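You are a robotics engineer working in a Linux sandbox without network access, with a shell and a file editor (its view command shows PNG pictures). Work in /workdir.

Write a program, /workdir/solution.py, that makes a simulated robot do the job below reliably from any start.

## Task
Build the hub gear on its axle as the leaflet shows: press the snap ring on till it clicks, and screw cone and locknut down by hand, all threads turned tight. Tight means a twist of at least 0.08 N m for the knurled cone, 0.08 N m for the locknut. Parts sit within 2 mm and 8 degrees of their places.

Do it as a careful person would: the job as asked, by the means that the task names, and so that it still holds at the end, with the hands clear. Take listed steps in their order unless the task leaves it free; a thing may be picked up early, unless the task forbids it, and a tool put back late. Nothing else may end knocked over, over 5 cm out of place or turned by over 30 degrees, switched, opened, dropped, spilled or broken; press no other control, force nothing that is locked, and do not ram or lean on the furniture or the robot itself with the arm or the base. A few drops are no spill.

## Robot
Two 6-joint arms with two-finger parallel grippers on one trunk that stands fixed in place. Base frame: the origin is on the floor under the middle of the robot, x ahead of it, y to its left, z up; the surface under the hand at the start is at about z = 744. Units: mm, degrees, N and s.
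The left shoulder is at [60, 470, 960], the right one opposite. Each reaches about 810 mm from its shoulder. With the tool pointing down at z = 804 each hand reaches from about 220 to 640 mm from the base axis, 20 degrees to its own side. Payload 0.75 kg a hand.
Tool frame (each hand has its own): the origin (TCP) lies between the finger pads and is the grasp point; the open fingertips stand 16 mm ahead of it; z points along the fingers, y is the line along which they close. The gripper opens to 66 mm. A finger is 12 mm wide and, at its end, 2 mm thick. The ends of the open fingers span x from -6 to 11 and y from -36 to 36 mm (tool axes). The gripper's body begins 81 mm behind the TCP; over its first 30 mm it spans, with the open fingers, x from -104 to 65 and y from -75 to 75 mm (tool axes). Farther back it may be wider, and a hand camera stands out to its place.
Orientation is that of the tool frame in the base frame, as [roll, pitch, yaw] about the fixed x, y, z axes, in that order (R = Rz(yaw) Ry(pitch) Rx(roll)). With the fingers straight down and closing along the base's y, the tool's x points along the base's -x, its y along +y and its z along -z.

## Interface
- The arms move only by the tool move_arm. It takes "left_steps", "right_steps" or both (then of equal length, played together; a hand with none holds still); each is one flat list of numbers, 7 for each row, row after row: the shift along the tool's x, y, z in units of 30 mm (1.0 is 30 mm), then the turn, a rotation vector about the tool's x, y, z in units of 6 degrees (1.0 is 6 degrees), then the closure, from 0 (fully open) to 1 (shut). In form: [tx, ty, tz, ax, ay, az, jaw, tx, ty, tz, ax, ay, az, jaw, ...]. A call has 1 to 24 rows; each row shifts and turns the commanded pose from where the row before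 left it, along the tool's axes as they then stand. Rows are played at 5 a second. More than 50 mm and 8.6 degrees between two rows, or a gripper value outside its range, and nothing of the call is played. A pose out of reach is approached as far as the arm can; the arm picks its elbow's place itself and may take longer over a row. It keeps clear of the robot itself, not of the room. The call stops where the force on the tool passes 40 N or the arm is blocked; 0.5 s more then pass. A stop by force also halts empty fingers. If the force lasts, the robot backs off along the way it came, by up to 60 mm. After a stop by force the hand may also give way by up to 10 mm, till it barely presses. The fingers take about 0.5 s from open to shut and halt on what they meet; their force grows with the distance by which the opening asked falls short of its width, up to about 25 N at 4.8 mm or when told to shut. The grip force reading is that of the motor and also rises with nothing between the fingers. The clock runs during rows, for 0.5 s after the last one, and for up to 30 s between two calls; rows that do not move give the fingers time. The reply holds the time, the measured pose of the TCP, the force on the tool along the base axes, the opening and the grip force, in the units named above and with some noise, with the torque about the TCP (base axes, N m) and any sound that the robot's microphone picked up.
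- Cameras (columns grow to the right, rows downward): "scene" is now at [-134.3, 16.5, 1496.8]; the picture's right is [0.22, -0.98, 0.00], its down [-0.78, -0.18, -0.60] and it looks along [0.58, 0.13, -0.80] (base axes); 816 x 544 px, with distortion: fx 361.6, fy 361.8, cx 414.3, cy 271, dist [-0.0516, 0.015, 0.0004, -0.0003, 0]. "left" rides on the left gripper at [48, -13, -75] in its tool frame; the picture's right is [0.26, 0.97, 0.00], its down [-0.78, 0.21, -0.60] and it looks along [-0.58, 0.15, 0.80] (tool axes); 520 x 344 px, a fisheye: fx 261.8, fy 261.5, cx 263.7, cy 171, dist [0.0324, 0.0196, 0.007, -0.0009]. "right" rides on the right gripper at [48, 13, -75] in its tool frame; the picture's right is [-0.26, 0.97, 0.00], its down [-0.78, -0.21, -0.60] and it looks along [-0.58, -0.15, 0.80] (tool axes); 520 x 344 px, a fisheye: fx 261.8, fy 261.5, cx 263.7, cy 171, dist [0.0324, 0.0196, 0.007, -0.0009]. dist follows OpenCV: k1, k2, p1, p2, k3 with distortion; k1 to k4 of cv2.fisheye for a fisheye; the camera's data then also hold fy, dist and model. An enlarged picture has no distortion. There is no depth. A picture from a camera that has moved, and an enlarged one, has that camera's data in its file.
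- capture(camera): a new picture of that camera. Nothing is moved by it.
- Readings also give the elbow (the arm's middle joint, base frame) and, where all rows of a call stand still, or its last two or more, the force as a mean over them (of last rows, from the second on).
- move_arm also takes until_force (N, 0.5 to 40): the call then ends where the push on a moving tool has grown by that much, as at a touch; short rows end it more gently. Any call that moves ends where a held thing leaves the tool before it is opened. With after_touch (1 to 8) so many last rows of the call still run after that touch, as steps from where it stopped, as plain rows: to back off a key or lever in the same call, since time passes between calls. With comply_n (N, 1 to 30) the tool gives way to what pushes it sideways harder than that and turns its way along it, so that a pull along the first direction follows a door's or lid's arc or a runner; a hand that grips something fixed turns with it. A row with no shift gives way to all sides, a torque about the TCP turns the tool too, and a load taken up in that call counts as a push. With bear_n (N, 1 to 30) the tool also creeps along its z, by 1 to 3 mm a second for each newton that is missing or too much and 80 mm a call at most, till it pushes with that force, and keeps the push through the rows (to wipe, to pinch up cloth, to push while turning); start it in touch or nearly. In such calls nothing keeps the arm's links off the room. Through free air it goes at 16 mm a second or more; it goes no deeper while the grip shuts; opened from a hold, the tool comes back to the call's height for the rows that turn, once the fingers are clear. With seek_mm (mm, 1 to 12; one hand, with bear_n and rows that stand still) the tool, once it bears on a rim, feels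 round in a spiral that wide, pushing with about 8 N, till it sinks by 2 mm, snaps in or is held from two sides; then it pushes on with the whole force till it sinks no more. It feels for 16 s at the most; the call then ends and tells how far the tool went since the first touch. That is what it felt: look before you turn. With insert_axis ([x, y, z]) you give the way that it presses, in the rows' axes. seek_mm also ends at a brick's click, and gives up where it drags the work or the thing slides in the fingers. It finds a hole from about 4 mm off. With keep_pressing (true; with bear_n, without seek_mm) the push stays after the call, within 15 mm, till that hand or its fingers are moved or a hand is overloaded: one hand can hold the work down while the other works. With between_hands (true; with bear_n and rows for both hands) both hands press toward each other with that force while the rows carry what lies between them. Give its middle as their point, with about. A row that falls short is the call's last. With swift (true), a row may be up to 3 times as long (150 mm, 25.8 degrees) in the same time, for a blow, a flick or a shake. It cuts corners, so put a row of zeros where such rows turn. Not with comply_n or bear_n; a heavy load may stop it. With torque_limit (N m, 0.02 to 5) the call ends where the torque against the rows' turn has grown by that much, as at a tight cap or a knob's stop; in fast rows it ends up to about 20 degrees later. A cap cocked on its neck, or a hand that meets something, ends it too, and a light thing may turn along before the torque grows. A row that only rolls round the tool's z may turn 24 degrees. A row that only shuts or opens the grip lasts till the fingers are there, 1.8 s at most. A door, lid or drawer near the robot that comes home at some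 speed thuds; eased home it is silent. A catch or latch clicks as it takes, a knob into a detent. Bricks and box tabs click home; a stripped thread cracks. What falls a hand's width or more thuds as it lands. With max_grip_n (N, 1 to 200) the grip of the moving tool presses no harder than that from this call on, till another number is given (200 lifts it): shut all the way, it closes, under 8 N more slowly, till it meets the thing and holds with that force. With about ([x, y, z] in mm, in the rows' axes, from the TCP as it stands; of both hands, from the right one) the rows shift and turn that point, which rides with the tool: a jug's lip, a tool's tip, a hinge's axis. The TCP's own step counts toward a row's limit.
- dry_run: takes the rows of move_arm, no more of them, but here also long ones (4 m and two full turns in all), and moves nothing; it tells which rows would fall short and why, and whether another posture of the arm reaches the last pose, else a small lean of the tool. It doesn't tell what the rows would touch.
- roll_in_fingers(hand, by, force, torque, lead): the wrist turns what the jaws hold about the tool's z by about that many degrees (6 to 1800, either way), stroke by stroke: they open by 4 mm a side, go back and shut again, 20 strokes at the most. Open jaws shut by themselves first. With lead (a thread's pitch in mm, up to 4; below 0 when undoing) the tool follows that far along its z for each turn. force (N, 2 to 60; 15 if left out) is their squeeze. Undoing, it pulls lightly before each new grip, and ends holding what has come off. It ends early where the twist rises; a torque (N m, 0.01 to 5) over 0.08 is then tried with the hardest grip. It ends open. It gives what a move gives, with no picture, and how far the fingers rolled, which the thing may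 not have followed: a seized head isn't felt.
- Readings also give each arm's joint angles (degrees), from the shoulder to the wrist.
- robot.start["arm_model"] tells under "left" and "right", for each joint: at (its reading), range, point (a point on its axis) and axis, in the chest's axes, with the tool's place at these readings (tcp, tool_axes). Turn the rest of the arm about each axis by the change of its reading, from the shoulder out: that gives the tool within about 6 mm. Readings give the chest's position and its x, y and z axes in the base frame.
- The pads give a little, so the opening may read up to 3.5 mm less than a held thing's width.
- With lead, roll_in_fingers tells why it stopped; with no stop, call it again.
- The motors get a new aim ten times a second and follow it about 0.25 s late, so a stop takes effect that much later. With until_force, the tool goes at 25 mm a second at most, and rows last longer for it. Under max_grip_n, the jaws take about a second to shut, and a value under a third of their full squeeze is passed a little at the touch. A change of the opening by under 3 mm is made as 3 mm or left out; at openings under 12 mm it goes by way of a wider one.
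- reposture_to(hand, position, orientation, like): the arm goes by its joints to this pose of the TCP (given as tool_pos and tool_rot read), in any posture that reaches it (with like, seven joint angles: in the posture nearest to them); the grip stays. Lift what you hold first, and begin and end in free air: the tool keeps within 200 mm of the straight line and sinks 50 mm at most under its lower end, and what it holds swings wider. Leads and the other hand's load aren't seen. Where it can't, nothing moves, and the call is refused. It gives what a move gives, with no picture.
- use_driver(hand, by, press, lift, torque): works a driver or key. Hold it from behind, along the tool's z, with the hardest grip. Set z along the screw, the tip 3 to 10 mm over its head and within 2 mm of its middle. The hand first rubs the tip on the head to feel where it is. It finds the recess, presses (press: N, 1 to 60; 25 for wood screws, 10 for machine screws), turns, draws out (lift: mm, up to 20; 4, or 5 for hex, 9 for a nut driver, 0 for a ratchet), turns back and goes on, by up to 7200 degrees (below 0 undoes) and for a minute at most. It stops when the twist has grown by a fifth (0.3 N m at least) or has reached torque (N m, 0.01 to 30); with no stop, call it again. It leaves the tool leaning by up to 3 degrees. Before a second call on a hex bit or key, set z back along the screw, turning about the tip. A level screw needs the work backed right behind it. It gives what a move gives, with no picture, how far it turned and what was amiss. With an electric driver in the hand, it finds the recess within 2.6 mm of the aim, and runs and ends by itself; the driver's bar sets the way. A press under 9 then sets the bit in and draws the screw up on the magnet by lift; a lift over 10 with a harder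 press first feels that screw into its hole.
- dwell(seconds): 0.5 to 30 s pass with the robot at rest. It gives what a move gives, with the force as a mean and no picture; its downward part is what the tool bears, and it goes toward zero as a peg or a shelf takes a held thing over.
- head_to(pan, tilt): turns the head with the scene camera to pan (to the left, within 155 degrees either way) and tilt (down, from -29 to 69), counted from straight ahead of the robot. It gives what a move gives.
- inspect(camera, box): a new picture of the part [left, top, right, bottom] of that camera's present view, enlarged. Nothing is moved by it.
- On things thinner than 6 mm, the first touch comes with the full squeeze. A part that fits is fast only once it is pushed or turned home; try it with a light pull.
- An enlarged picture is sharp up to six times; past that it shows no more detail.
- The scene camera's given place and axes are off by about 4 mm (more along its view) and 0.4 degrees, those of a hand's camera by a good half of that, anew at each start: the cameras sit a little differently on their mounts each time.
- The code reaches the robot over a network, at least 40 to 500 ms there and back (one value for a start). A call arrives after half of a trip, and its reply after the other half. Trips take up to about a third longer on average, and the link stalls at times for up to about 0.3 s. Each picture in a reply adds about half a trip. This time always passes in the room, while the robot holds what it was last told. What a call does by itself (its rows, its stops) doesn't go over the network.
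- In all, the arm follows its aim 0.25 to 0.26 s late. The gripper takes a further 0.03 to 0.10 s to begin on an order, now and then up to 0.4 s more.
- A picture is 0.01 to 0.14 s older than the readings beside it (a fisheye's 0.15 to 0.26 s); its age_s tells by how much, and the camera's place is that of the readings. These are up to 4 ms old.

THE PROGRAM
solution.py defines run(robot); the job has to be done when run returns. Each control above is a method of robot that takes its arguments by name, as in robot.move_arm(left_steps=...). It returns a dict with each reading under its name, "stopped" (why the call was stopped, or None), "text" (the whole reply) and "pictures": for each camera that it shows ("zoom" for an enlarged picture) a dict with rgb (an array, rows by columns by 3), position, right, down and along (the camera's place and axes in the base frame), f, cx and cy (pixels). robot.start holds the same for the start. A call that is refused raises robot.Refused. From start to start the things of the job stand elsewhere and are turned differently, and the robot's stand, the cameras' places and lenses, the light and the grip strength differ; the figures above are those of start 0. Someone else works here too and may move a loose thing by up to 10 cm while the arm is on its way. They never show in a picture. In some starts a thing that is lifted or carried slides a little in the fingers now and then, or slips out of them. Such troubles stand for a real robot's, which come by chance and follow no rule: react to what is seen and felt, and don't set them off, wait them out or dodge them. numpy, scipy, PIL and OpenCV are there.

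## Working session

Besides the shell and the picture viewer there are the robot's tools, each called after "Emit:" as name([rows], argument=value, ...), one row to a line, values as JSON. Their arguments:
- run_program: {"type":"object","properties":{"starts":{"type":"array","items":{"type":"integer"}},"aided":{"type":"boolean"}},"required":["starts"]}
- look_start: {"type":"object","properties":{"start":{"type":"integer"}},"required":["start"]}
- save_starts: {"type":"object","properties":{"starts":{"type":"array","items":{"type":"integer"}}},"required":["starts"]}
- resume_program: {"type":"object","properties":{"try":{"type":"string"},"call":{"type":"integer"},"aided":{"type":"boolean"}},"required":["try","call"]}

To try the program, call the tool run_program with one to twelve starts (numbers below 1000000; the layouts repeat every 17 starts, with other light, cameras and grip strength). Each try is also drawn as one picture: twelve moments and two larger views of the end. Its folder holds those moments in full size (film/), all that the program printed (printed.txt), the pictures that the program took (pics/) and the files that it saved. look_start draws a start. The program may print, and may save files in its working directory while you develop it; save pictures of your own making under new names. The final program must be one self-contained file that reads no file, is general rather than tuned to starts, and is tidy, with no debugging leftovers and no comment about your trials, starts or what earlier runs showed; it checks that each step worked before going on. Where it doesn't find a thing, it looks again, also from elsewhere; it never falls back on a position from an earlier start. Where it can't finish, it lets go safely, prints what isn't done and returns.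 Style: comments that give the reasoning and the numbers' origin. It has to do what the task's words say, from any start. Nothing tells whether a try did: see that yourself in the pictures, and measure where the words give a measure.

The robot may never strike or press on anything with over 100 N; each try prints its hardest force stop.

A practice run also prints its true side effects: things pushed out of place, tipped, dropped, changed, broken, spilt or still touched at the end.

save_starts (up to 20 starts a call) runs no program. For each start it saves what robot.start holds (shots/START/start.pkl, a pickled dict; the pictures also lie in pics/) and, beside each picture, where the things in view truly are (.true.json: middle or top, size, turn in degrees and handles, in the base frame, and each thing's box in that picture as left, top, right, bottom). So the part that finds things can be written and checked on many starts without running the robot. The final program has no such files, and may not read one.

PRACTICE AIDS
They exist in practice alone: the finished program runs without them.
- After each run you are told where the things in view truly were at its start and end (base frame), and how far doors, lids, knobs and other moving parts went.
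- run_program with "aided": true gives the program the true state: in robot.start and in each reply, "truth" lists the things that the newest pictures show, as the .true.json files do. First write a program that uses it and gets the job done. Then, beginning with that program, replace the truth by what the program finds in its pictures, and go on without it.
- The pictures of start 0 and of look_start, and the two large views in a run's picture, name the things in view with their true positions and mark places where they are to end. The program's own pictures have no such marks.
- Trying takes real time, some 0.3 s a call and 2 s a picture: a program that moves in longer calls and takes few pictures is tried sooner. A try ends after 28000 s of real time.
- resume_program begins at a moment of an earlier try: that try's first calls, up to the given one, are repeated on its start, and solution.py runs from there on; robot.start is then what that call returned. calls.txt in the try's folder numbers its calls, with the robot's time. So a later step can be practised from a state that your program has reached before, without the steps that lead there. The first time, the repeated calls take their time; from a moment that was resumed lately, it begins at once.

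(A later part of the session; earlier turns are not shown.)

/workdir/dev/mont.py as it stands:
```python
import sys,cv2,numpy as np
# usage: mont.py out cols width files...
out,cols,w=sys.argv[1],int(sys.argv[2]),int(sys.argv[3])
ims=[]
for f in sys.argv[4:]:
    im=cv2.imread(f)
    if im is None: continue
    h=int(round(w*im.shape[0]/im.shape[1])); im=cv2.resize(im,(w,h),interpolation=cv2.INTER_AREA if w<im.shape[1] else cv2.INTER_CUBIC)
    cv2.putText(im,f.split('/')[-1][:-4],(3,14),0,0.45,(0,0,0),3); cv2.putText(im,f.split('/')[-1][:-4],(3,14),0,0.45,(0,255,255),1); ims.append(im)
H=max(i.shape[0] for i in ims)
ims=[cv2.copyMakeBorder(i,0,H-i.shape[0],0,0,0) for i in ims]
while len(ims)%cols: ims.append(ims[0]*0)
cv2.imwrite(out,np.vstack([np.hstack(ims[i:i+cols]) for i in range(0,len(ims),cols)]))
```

```bash
cd /workdir/runs/053_start53; n=$(grep -n "choose pawl" log.txt | head -1 | cut -d: -f1); sed -n "${n},$((n+62))p" log.txt | grep -E "held|pick|loose|approach|redo|shut|sink" | cut -c1-150; head -2 log.txt | cut -c1-130; L=$(ls dbg/*pawl* dbg/*built-gear-ring* | sort); python3 ../../dev/mont.py /workdir/m0.jpg 4 400 $(echo "$L" | sed -n '1,4p;11,18p;31,34p')
```

```text
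  choose pawl direct 2.7 pick 0.9 seat 1.6 lean 0
    loose pawl score 0.87 lean 1 [ 1.11 -0.57  0.15] [ 513.86 -179.96  745.77]
  pick pawl right cost 2.7 b 270 tilt 8 turn 0 lift 0.0 slope 0
    redo [-0.   2.1  0.6] [-0.2  0.5  0.4] [1.  1.1 0.6]
    approach [-0.2 -0.7  1.1] [-0.2  0.   0.1] [-0.1  1.   0. ] [0.1 1.9 0.8] elbow 73 [0.17 0.14 1.  ]
    shut: miss [-0.84  1.69  0.84] 
    shut: width 13.7 of 14.95
    held pawl score 0.82 w 13.7 [-0.03  0.41  0.33 -1.73 -0.07  0.39]
    held pawl score 0.78 w 13.7 [-0.02 -0.05  0.26  0.15  0.26  0.15]
    approach [ 0.4 -0.9  0.9] [-0.2 -0.1  0.6] [ 0.1  0.9 -1. ] [-0.3  1.7  1.2] elbow 61 [0.01 0.14 1.  ]
    sink 5:0.0 1:4.4 [-0.88  1.34]
    held pawl score 0.78 w 13.7 [-0.24 -0.13  0.66 -0.13  0.33  0.  ]
    redo [ 0.8 -0.3  1.5] [0.9 0.6 0.7] [0.6 1.7 0.7]
    redo [0.7 0.1 0.2] [1.5 1.1 2.4] [-0.5  2.2 -0.2]
    approach [ 0.3  0.1 -4.5] [0.7 0.9 1.5] [0.1 1.6 1. ] [ 0.6 -0.   2.5] elbow 60 [0.   0.14 1.  ]
    sink 6:0.0 2:1.7 -1:4.3 [1.23 0.57]
    held pawl score 0.79 w 13.7 [ 0.08  0.02 -0.22  0.27 -0.1   0.24]
    approach [ 1.4 -2.   2.6] [ 0.5 -0.7  0.6] [0.6 0.3 0.3] [0.3 1.3 0.5] elbow 60 [0.   0.14 1.  ]
    sink 5:0.0 0:4.2 [0.9  2.61]
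    held pawl score 0.79 w 13.7 [ 0.08 -0.   -0.16  0.17 -0.11  0.05]
    redo [ 0.1 -0.2  1.1] [1.4 0.8 0.8] [-0.4  1.6  0.1]
    redo [-0.4 -0.3  2.2] [0.8 0.9 1.6] [ 0.4  1.9 -0.3]
    approach [-0.4 -1.   0.7] [ 0.6 -0.1  1.3] [1.1 0.8 0.6] [0.3 1.7 0.4] elbow 61 [0.   0.14 1.  ]
    sink 4:0.0 -0:4.5 [-0.51  2.78]
    held pawl score 0.79 w 13.7 [ 0.07  0.01 -0.16  0.08 -0.02  0.08]
    approach [2.5 1.  2.3] [-0.5  1.7 -1. ] [0.1 0.7 2.2] [-0.1 -0.2  0.2] elbow 61 [0.01 0.14 1.  ]
    sink 4:0.0 -0:0.2 -2:2.2 [ 0.94 -0.41]
    held pawl score 0.56 w 13.7 [ 0.22  0.01 -0.42  0.35  0.2   0.28]
  choose pawl direct 3.3 pick 0.8 seat 2.1 lean 1
    loose pawl score 0.93 lean 0 [1.01 0.17 0.15] [ 446.23 -153.93  745.75]
  pick pawl right cost 3.3 b 270 tilt -16 turn 0 lift 0.0 slope 0
    redo [ 1.6 -1.6  1.2] [ 1.2 -2.2  0.8] [ 0.3 -1.3  0. ]
    approach [ 3.7  0.4 -0.2] [-0.6 -0.3 -2.2] [ 0.5 -1.   1.3] [-0.4 -1.6  1.6] elbow 72 [ 0.18 -0.14  1.  ]
    shut: miss [ 0.47 -1.57  1.65] 
    shut: width 13.7 of 14.95
    held pawl score 0.84 w 13.7 [ -3.39   0.25   1.45  -2.29 -11.24  -1.54]
    held pawl score 0.85 w 13.7 [-0.03  0.05 -0.1  -0.09 -0.06  0.17]
    approach [-0.4  1.7  2.5] [0.5 1.  1.2] [0.8 0.1 1.1] [ 0.  -1.  -0.1] elbow 77 [ 0.09 -0.14  1.  ]
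    sink 4:0.0 -1:4.3 [1.8  0.18]
    held pawl score 0.84 w 13.7 [-0.04 -0.    0.07 -0.09 -0.02  0.09]
    redo [0.4 1.4 1.6] [0.7 0.8 2.2] [ 1.4 -0.3 -0.1]
    redo [1.2 0.5 2. ] [-0.1 -0.2  1.5] [ 0.7 -1.2 -0.6]
    approach [3.  1.  2.9] [ 0.  -0.   0.3] [ 0.  -1.2  0.1] [ 0.1 -2.   0.5] elbow 77 [ 0.09 -0.14  1.  ]
    sink 4:0.0 -0:2.5 -2:4.4 [ 1.95 -0.97]
    held pawl score 0.84 w 13.7 [ 0.    0.   -0.02 -0.08 -0.03  0.18]
    redo [1.6 0.4 0.9] [ 0.8 -0.6  0.7] [ 0.3 -1.8  1. ]
left [-0.59  0.2  -0.36  1.53  1.24 -1.9   0.04  0.14 -0.14  0.74  0.62 -1.03  0.17  0.02 -0.04] [476.93 -80.39 745.11] 1.72103113
right [ 0.48  0.2  -0.59 -0.79  0.58  1.83 -0.15  0.43 -0.09 -0.96  0.63 -0.86 -0.07 -0.19 -0.14] [479.21 -78.54 745.65] 1.7473952
```

View /workdir/m0.jpg

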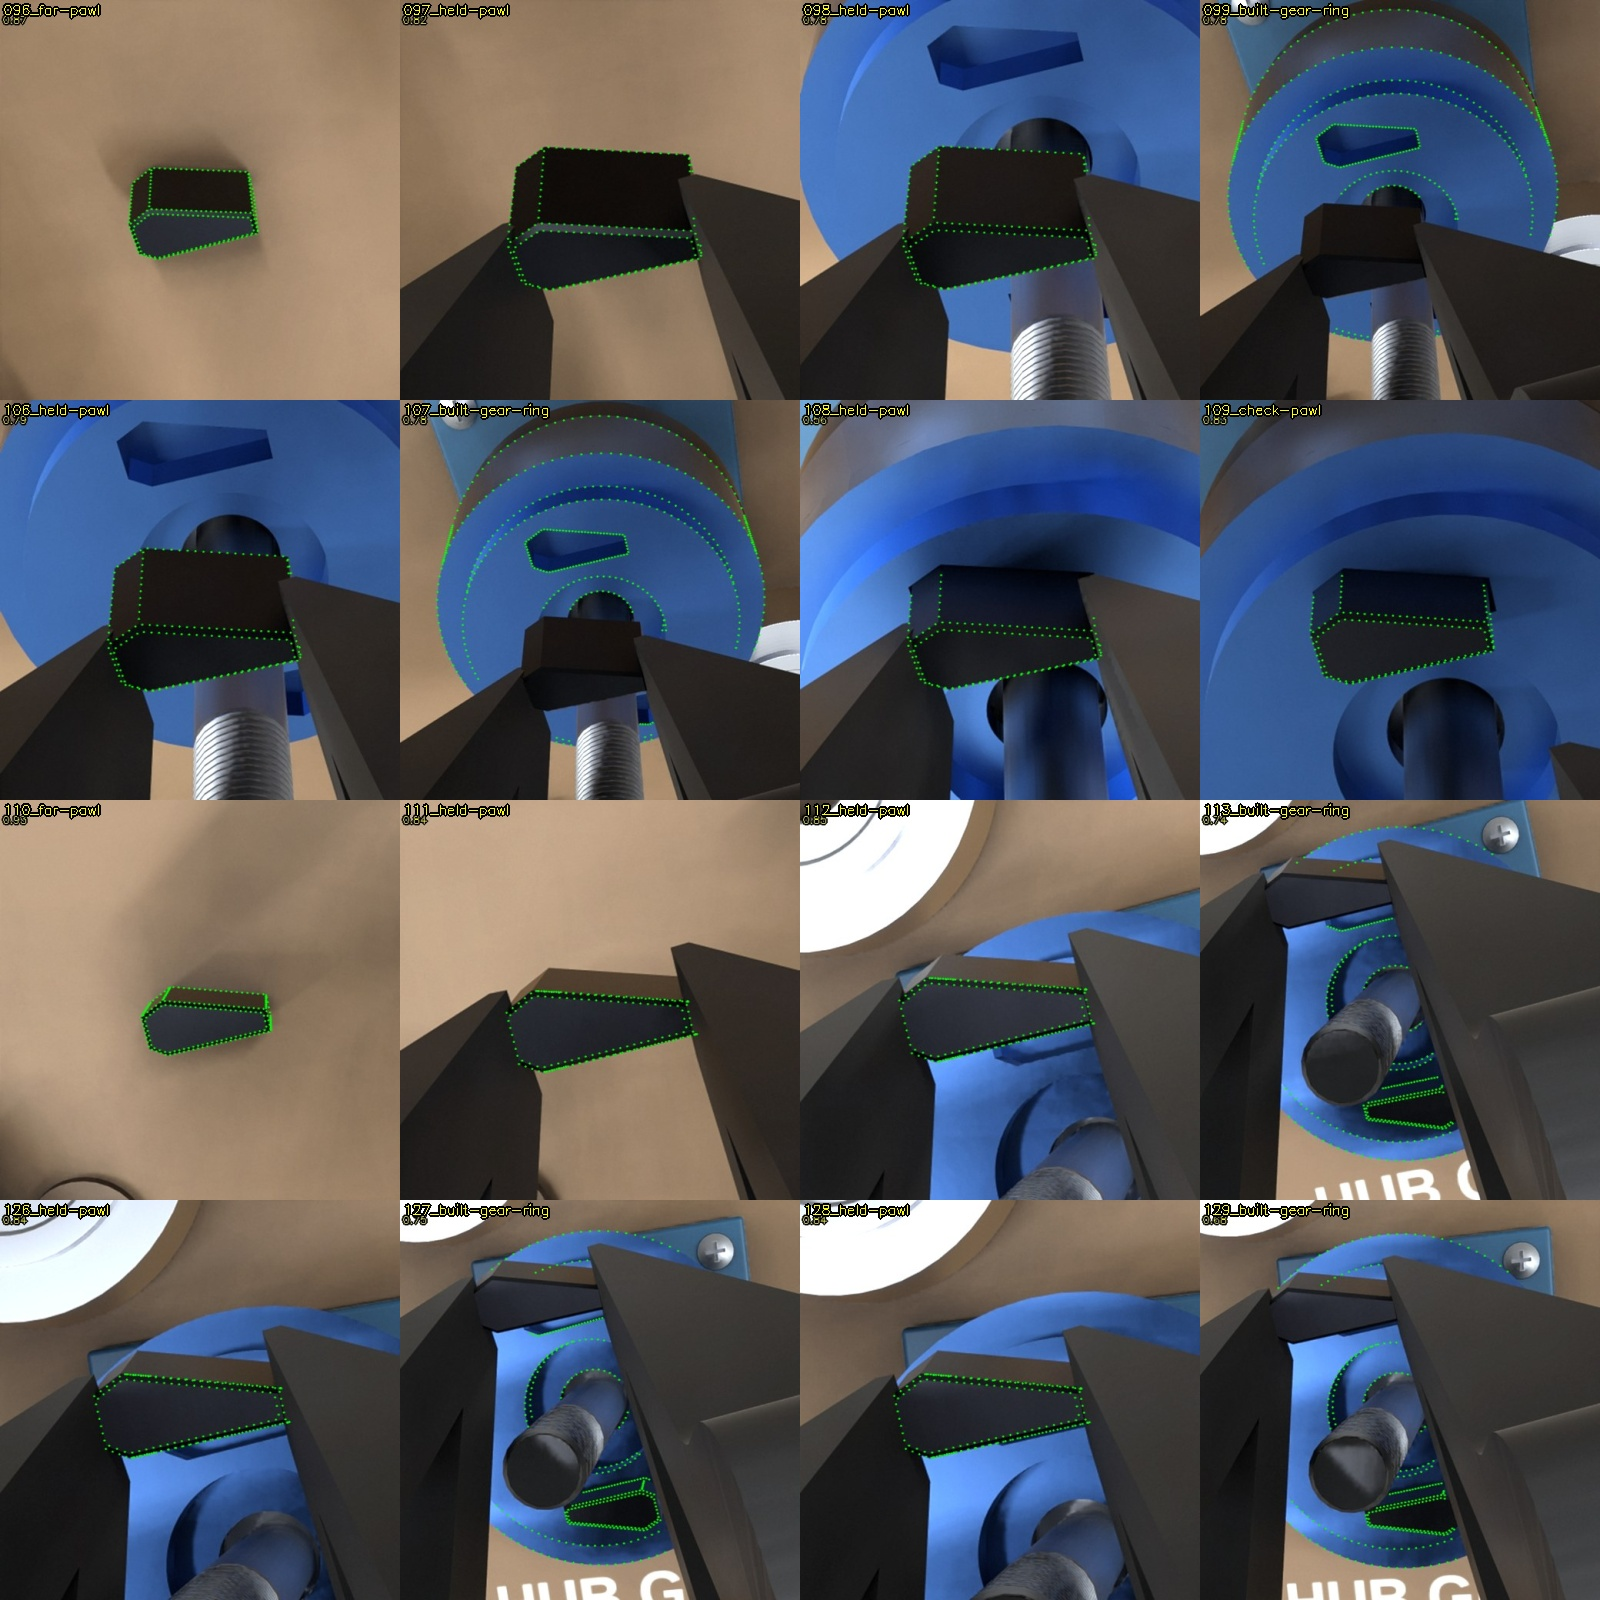

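```bash
cd /workdir; wc -l src/*; cat src/10_math.py src/20_vision.py
```

```text
    94 src/10_math.py
   318 src/20_vision.py
   247 src/30_shapes.py
   294 src/40_arm.py
   101 src/50_calibration.py
   285 src/55_finding.py
   167 src/60_bench.py
   246 src/70_survey.py
   124 src/75_planning.py
   269 src/80_handling.py
   127 src/85_fastening.py
   132 src/90_job.py
  2404 total
import math
from copy import copy
from functools import cache
from itertools import permutations, product

import cv2
import numpy as np
from scipy.optimize import least_squares
from scipy.spatial import ConvexHull
from scipy.spatial.transform import Rotation

# ---------------------------------------------------------------------------------------------
# Frames. Lengths are in mm, angles in degrees; a pose is a 4 x 4 matrix.
# ---------------------------------------------------------------------------------------------

DEG = math.pi / 180
UP = np.array([0.0, 0.0, 1.0])


def rot(vector):
    return cv2.Rodrigues(np.asarray(vector, float) * DEG)[0]


def rotvec(matrix):
    return Rotation.from_matrix(matrix).as_rotvec() / DEG


def rot_y(angle):
    return rot([0, angle, 0])


def rot_z(angle):
    return rot([0, 0, angle])


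def pose(position=(0, 0, 0), rotation=None):
    T = np.eye(4)
    T[:3, 3] = position
    if rotation is not None:
        T[:3, :3] = rotation
    return T


def inverse(T):
    return pose(-T[:3, :3].T @ T[:3, 3], T[:3, :3].T)


def apply(T, points):
    return np.asarray(points, float) @ T[:3, :3].T + T[:3, 3]


def shifted(T, shift):
    return pose(T[:3, 3] + shift, T[:3, :3])


def turned(T, vector, about):
    """T turned by a rotation vector (base axes) about a point."""
    R = rot(vector)
    return pose(about + R @ (T[:3, 3] - about), R @ T[:3, :3])


def unlikeness(poses, T):
    """About the square of the angle (in radians) by which each of the poses is turned from T."""
    return 3 - (poses[..., :3, :3] * T[:3, :3]).sum((-1, -2))


def unit(v):
    return v / (np.linalg.norm(v, axis=-1, keepdims=True) + 1e-12)


def norm(v):
    return float(np.linalg.norm(v))


def wrap(angle, period=360.0):
    return (angle + period / 2) % period - period / 2


def heading(v):
    return math.atan2(v[1], v[0]) / DEG


def polar(radius, angle, z=0.0):
    return np.array([radius * math.cos(angle * DEG), radius * math.sin(angle * DEG), z])


def lean_of(T):
    return math.acos(np.clip(T[2, 2], -1, 1)) / DEG


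def yaw_of(T):
    return math.atan2(T[1, 0] - T[0, 1], T[0, 0] + T[1, 1]) / DEG


# ---------------------------------------------------------------------------------------------
# Seeing. Each thing is a wire model; its pose is found by laying the wires on the picture's
# edges. This needs no colour thresholds, so the light and the cameras' colour casts matter little.
# ---------------------------------------------------------------------------------------------

CHANCE = 0.25  # how well a wrong pose's edges match at best, on average


class Shape:
    """Edges to look for, and the solids that can hide them, in the thing's own frame."""

    def __init__(self):
        self.points, self.tangents = np.zeros((0, 3)), np.zeros((0, 3))
        self.tags = np.zeros(0, int)
        self.barrels, self.tubes, self.blocks = [], [], []

    def _edge(self, points, tangents, tag):
        self.points = np.vstack([self.points, points])
        self.tangents = np.vstack([self.tangents, unit(tangents)])
        self.tags = np.append(self.tags, np.full(len(points), tag))
        return self

    def circle(self, radius, z, at=(0, 0), tag=0, span=(0, 360), step=1.0):
        count = max(6, int(np.clip(2 * math.pi * radius / step, 28, 120) * (span[1] - span[0]) / 360))
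        a = (span[0] + (np.arange(count) + 0.5) / count * (span[1] - span[0])) * DEG
        c, s = np.cos(a), np.sin(a)
        return self._edge(np.stack([at[0] + radius * c, at[1] + radius * s, 0 * a + z], 1),
                          np.stack([-s, c, 0 * a], 1), tag)

    def line(self, a, b, tag=0, step=1.0):
        a, b = np.asarray(a, float), np.asarray(b, float)
        count = max(1, int(round(norm(b - a) / step)))
        t = (np.arange(count)[:, None] + 0.5) / count
        return self._edge(a + t * (b - a), np.tile(b - a, (count, 1)), tag)

    def outline(self, corners, z, tag=0, step=1.0):
        for a, b in zip(corners, np.roll(corners, -1, 0)):
            self.line([a[0], a[1], z], [b[0], b[1], z], tag, step)
        return self

    def barrel(self, radius, z0, z1, at=(0, 0), tag=0):
        """A cylinder's two side contours, which depend on where it is seen from."""
        self.barrels.append((radius, z0, z1, np.asarray(at, float), tag))
        return self

    def tube(self, inner, outer, z0, z1, at=(0, 0)):
        self.tubes.append((inner, outer, z0, z1, np.asarray(at, float)))
        return self

    def block(self, corners):
        """A convex solid, kept as its faces' planes."""
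        self.blocks.append(ConvexHull(np.asarray(corners, float)).equations)
        return self

    def prism(self, corners, z0, z1):
        return self.block([[x, y, z] for x, y in corners for z in (z0, z1)])

    def add(self, other, T):
        """Take in another shape that stands upright at T, but for its tagged edges."""
        plain, z = other.tags == 0, T[2, 3]
        self._edge(apply(T, other.points[plain]), other.tangents[plain] @ T[:3, :3].T, 0)
        self.barrels += [(r, z0 + z, z1 + z, apply(T, [*at, 0])[:2], 0) for r, z0, z1, at, tag in other.barrels if not tag]
        self.tubes += [(r0, r1, z0 + z, z1 + z, apply(T, [*at, 0])[:2]) for r0, r1, z0, z1, at in other.tubes]
        self.blocks += [planes @ inverse(T) for planes in other.blocks]
        return self

    def edges(self, eye):
        points, tangents, tags = [self.points], [self.tangents], [self.tags]
        for radius, z0, z1, at, tag in self.barrels:
            way = eye[:2] - at
            if norm(way) > 1.2 * radius:
                count = int(np.clip((z1 - z0) / 0.8, 3, 30))
                z = z0 + (np.arange(count) + 0.5) / count * (z1 - z0)
                for side in (-1, 1):
                    foot = polar(radius, heading(way) + side * math.acos(radius / norm(way)) / DEG)
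                    points.append(foot + [at[0], at[1], 0] + z[:, None] * UP)
                    tangents.append(np.tile(UP, (count, 1)))
                    tags.append(np.full(count, tag))
        return np.vstack(points), np.vstack(tangents), np.concatenate(tags)

    def holds(self, points):
        """Which points lie more than a mm deep in one of the solids."""
        held = np.zeros(len(points), bool)
        for inner, outer, z0, z1, at in self.tubes:
            r, z = np.linalg.norm(points[:, :2] - at, axis=1), points[:, 2]
            held |= (r > inner + (inner > 0)) & (r < outer - 1) & (z > z0 + 1) & (z < z1 - 1)
        for planes in self.blocks:
            held |= (points @ planes[:, :3].T + planes[:, 3]).max(1) < -1
        return held

    def hides(self, points, eye, grow):
        """Which points lie behind one of the solids, these being grown by so many mm."""
        way = eye - points
        hidden = np.zeros(len(points), bool)
        rise = np.where(np.abs(way[:, 2]) < 1e-6, 1e-6, way[:, 2])
        for inner, outer, z0, z1, at in self.tubes:
            ta, tb = (z0 - grow - points[:, 2]) / rise, (z1 + grow - points[:, 2]) / rise
            t0, t1 = np.maximum(np.minimum(ta, tb), 0), np.minimum(np.maximum(ta, tb), 1)
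            p, w = points[:, :2] - at, way[:, :2]
            nearest = np.minimum(np.maximum(-(p * w).sum(1) / ((w * w).sum(1) + 1e-9), t0), t1)
            r0, r1, least = (np.linalg.norm(p + t[:, None] * w, axis=1) for t in (t0, t1, nearest))
            hidden |= (t0 < t1) & (least < outer + grow) & (np.maximum(r0, r1) > inner - grow - (inner == 0))
        for planes in self.blocks:
            out, rate = points @ planes[:, :3].T + planes[:, 3] - grow, way @ planes[:, :3].T
            t = -out / np.where(np.abs(rate) < 1e-9, 1e-9, rate)
            hidden |= np.where(rate < 0, t, 0).max(1).clip(0) < np.where(rate >= 0, t, 1).min(1).clip(None, 1)
        return hidden


class View:
    """An enlarged picture (it has no distortion) with the pose that its camera is taken to have."""

    def __init__(self, picture, camera=None):
        self.camera = camera_pose(picture) if camera is None else camera
        self.f, self.centre = picture["f"], np.array([picture["cx"], picture["cy"]])
        self.rgb = np.asarray(picture["rgb"], np.float32)
        self.size = np.array(self.rgb.shape[1::-1])
        # The square root evens out the contrast of dark and of bright parts.
        self.image = cv2.GaussianBlur(16 * np.sqrt(self.rgb + 8), (0, 0), 0.8)
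        self._fields = {}

    def project(self, points):
        p = (np.asarray(points, float) - self.camera[:3, 3]) @ self.camera[:3, :3]
        return self.f * p[..., :2] / np.maximum(p[..., 2:], 1.0) + self.centre

    def ray(self, pixel):
        return self.camera[:3, :3] @ np.append((np.asarray(pixel) - self.centre) / self.f, 1)

    def on_level(self, pixel, z):
        way = self.ray(pixel)
        return self.camera[:3, 3] + way * (z - self.camera[2, 3]) / way[2]

    def scale(self, point):
        """Pixels per mm at a point."""
        return self.f / max(1.0, (point - self.camera[:3, 3]) @ self.camera[:3, 2])

    def inside(self, pixels, margin=3):
        return ((pixels > margin) & (pixels < self.size - 1 - margin)).all(-1)

    def sample(self, pixels, image=None):
        pixels = np.asarray(pixels, np.float32)
        flat = pixels.reshape(len(pixels), -1, 2)
        got = cv2.remap(self.image if image is None else image, flat[..., 0], flat[..., 1],
                        cv2.INTER_LINEAR, borderMode=cv2.BORDER_REPLICATE)
        return got.reshape(pixels.shape[:-1] + (-1,))

    def field(self, shrink):
        if shrink not in self._fields:
            small = cv2.resize(self.image, None, fx=1 / shrink, fy=1 / shrink, interpolation=cv2.INTER_AREA)
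            self._fields[shrink] = edge_field(small)
        return self._fields[shrink]

    def visible(self, shape, T, others=(), tags=None):
        """The shape's edge points (base frame) that nothing hides, with their tangents."""
        eye = apply(inverse(T), self.camera[:3, 3])
        points, tangents, tag = shape.edges(eye)
        keep = ~shape.hides(points, eye, -0.08)
        if tags is not None:
            keep &= np.isin(tag, tags)
        points, tangents, tag = apply(T, points[keep]), tangents[keep] @ T[:3, :3].T, tag[keep]
        keep = (points - self.camera[:3, 3]) @ self.camera[:3, 2] > 10
        for other, place, grow in others:
            back = inverse(place)
            keep &= ~other.hides(apply(back, points), apply(back, self.camera[:3, 3]), grow)
        return points[keep], tangents[keep], tag[keep]

    def normals(self, points, tangents):
        pixels = self.project(points)
        along = unit(self.project(points + 0.1 * tangents) - pixels)
        return pixels, np.stack([-along[:, 1], along[:, 0]], 1)


def camera_pose(picture):
    u, _, vt = np.linalg.svd(np.stack([picture[k] for k in ("right", "down", "along")], 1))
    return pose(picture["position"], u @ vt)


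def edge_field(image, floor=2.5):
    """Each pixel's edge direction as a doubled angle, so that dark-to-light and light-to-dark
    count alike. Its length saturates, so a faint true edge counts about as much as a glaring one."""
    gx, gy = (cv2.Sobel(image, cv2.CV_32F, *d, scale=1 / 8) for d in ((1, 0), (0, 1)))
    xx, yy, xy = (gx * gx).mean(2), (gy * gy).mean(2), (gx * gy).mean(2)
    return np.dstack([xx - yy, 2 * xy]) / (xx + yy + floor ** 2)[..., None]


def doubled(normals):
    return np.stack([normals[:, 0] ** 2 - normals[:, 1] ** 2, 2 * normals[:, 0] * normals[:, 1]], 1)


def slide_scores(field, pixels, normals, reach):
    """How well the edges fit for every shift of up to so many pixels."""
    low = np.floor(pixels.min(0)).astype(int)
    cell = np.round(pixels - low).astype(int)
    pattern = np.zeros((cell[:, 1].max() + 1, cell[:, 0].max() + 1, 2), np.float32)
    np.add.at(pattern, (cell[:, 1], cell[:, 0]), doubled(normals) / len(pixels))
    move = np.float32([[1, 0, reach - low[0]], [0, 1, reach - low[1]]])
    window = cv2.warpAffine(field, move, (pattern.shape[1] + 2 * reach, pattern.shape[0] + 2 * reach),
                            flags=cv2.INTER_NEAREST)
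    return cv2.matchTemplate(window, pattern, cv2.TM_CCORR)


def slide(view, shape, guesses, reach_mm, others=(), tags=None, shrink=2):
    """The best of the guessed poses, each shifted across the line of sight to where it fits best.
    The edges' evidence is summed, or a pose would win merely by hiding those that do not fit."""
    best = (-np.inf, guesses[0])
    for T in guesses:
        points, tangents, _ = view.visible(shape, T, others, tags)
        if len(points) < 8:
            continue
        middle = points.mean(0)
        scale = view.scale(middle)
        reach = int(reach_mm * scale / shrink) + 1
        pixels, normals = view.normals(points, tangents)
        keep = view.inside(pixels, -reach * shrink)
        if keep.sum() < 8:
            continue
        scores = slide_scores(view.field(shrink), (pixels[keep] + 0.5) / shrink - 0.5, normals[keep], reach)
        row, column = np.unravel_index(scores.argmax(), scores.shape)
        total = (scores[row, column] - CHANCE) * keep.sum()
        if total > best[0]:
            best = (total, shifted(T, view.camera[:3, :2] @ [column - reach, row - reach] * shrink / scale))
    return best[1]


def matches(view, shape, T, others=()):
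    """For each edge point in view, how well an edge of the picture runs along it, from -1 to 1."""
    pixels, normals = view.normals(*view.visible(shape, T, others)[:2])
    keep = view.inside(pixels)
    if keep.sum() < 8:
        return np.zeros(1)
    shrink = 1 if view.scale(T[:3, 3]) < 5 else 2
    found = view.sample((pixels[keep] + 0.5) / shrink - 0.5, view.field(shrink))
    return (found * doubled(normals[keep])).sum(1)


def agreement(view, shape, T, others=()):
    """About 0.8 for a right pose."""
    return float(matches(view, shape, T, others).mean())


def evidence(view, shape, T, others=()):
    return float((matches(view, shape, T, others) - CHANCE).sum())


def nearest_edges(view, pixels, normals, reach):
    """Along each normal: the offset of the likeliest edge, and that edge's strength."""
    steps = np.arange(-math.ceil(reach) - 2, math.ceil(reach) + 2.1, 0.5)
    along = np.stack([normals[:, 1], -normals[:, 0]], 1)
    line = pixels[:, None] + steps[None, :, None] * normals[:, None]
    profile = sum(view.sample(line + k * along[:, None]) for k in (-1.5, 0, 1.5)) / 3
    slope = np.sqrt(((profile[:, 2:] - profile[:, :-2]) ** 2).mean(2))
    steps, mid = steps[2:-2], slope[:, 1:-1]
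    peak = (mid >= slope[:, :-2]) & (mid > slope[:, 2:])
    merit = peak * mid / (mid + 6) * np.exp(-0.5 * (steps / (0.7 * reach)) ** 2)
    k, rows = merit.argmax(1), np.arange(len(pixels))
    a, b, c = slope[rows, k], slope[rows, k + 1], slope[rows, k + 2]
    offset = steps[k] + 0.25 * np.clip((a - c) / np.minimum(a - 2 * b + c, -1e-6), -1, 1)
    return offset, b * peak[rows, k]


class Fit:
    """A fitted pose, with the share of the edges that were found and the pose's covariance
    (shift of the thing's origin in mm, then turn about it in degrees; base axes)."""

    def __init__(self, T, share=0.0, count=0, info=None, prior=None):
        self.T, self.share, self.count = T, share, count
        self.info = np.zeros((6, 6)) if info is None else info
        self.cov = np.eye(6) * 1e4 if prior is None else np.linalg.inv(self.info + prior)


def spread(shift, lean, yaw, height=None):
    """The information matrix of a guess with these standard deviations."""
    return np.diag(1 / np.array([shift, shift, shift if height is None else height, lean, lean, yaw]) ** 2)


def pose_step(T, start):
    return np.append(T[:3, 3] - start[:3, 3], rotvec(T[:3, :3] @ start[:3, :3].T))


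def stepped(T, step):
    return pose(T[:3, 3] + step[:3], rot(step[3:]) @ T[:3, :3])


def refine(sights, shape, T, prior, expected=None, tags=None, reaches=(8, 5, 3, 3, 2, 2)):
    """Robust least squares of a shape's pose on the edges in one or more (view, hiders) pairs.
    The prior is the information matrix of the expected pose."""
    expected = T if expected is None else expected
    fit = Fit(T)
    for reach in reaches:
        rows, offsets, strengths = [], [], []
        for view, others in sights:
            points, tangents, _ = view.visible(shape, T, others, tags)
            pixels, normals = view.normals(points, tangents)
            keep = view.inside(pixels)
            if keep.any():
                points, pixels, normals = points[keep], pixels[keep], normals[keep]
                offset, strength = nearest_edges(view, pixels, normals, reach)
                rate = np.stack([((view.project(points + 0.01 * e) - pixels) * normals).sum(1) / 0.01
                                 for e in np.eye(3)], 1)
                rows.append(np.hstack([rate, np.cross(points - T[:3, 3], rate) * DEG]))
                offsets.append(offset)
                strengths.append(strength)
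        if sum(map(len, rows)) < 8:
            return Fit(T)
        J, offset, strength = np.vstack(rows), np.concatenate(offsets), np.concatenate(strengths)
        # Neighbouring points share their errors (bevels, glints), so one counts as 1.5 px.
        trust = strength ** 2 / (strength ** 2 + 2.5 ** 2) / 1.5 ** 2
        step = np.zeros(6)
        for _ in range(4):
            weight = trust * np.clip(1 - ((offset - J @ step) / (0.9 * reach)) ** 2, 0, 1) ** 2
            info = J.T @ (J * weight[:, None])
            step = np.linalg.solve(info + prior, J.T @ (weight * offset) - prior @ pose_step(T, expected))
        T = stepped(T, step)
        found = (np.abs(offset - J @ step) < 1.0) & (strength > 1.5)
        fit = Fit(T, float(found.mean()), int(found.sum()), info, prior)
    return fit
```

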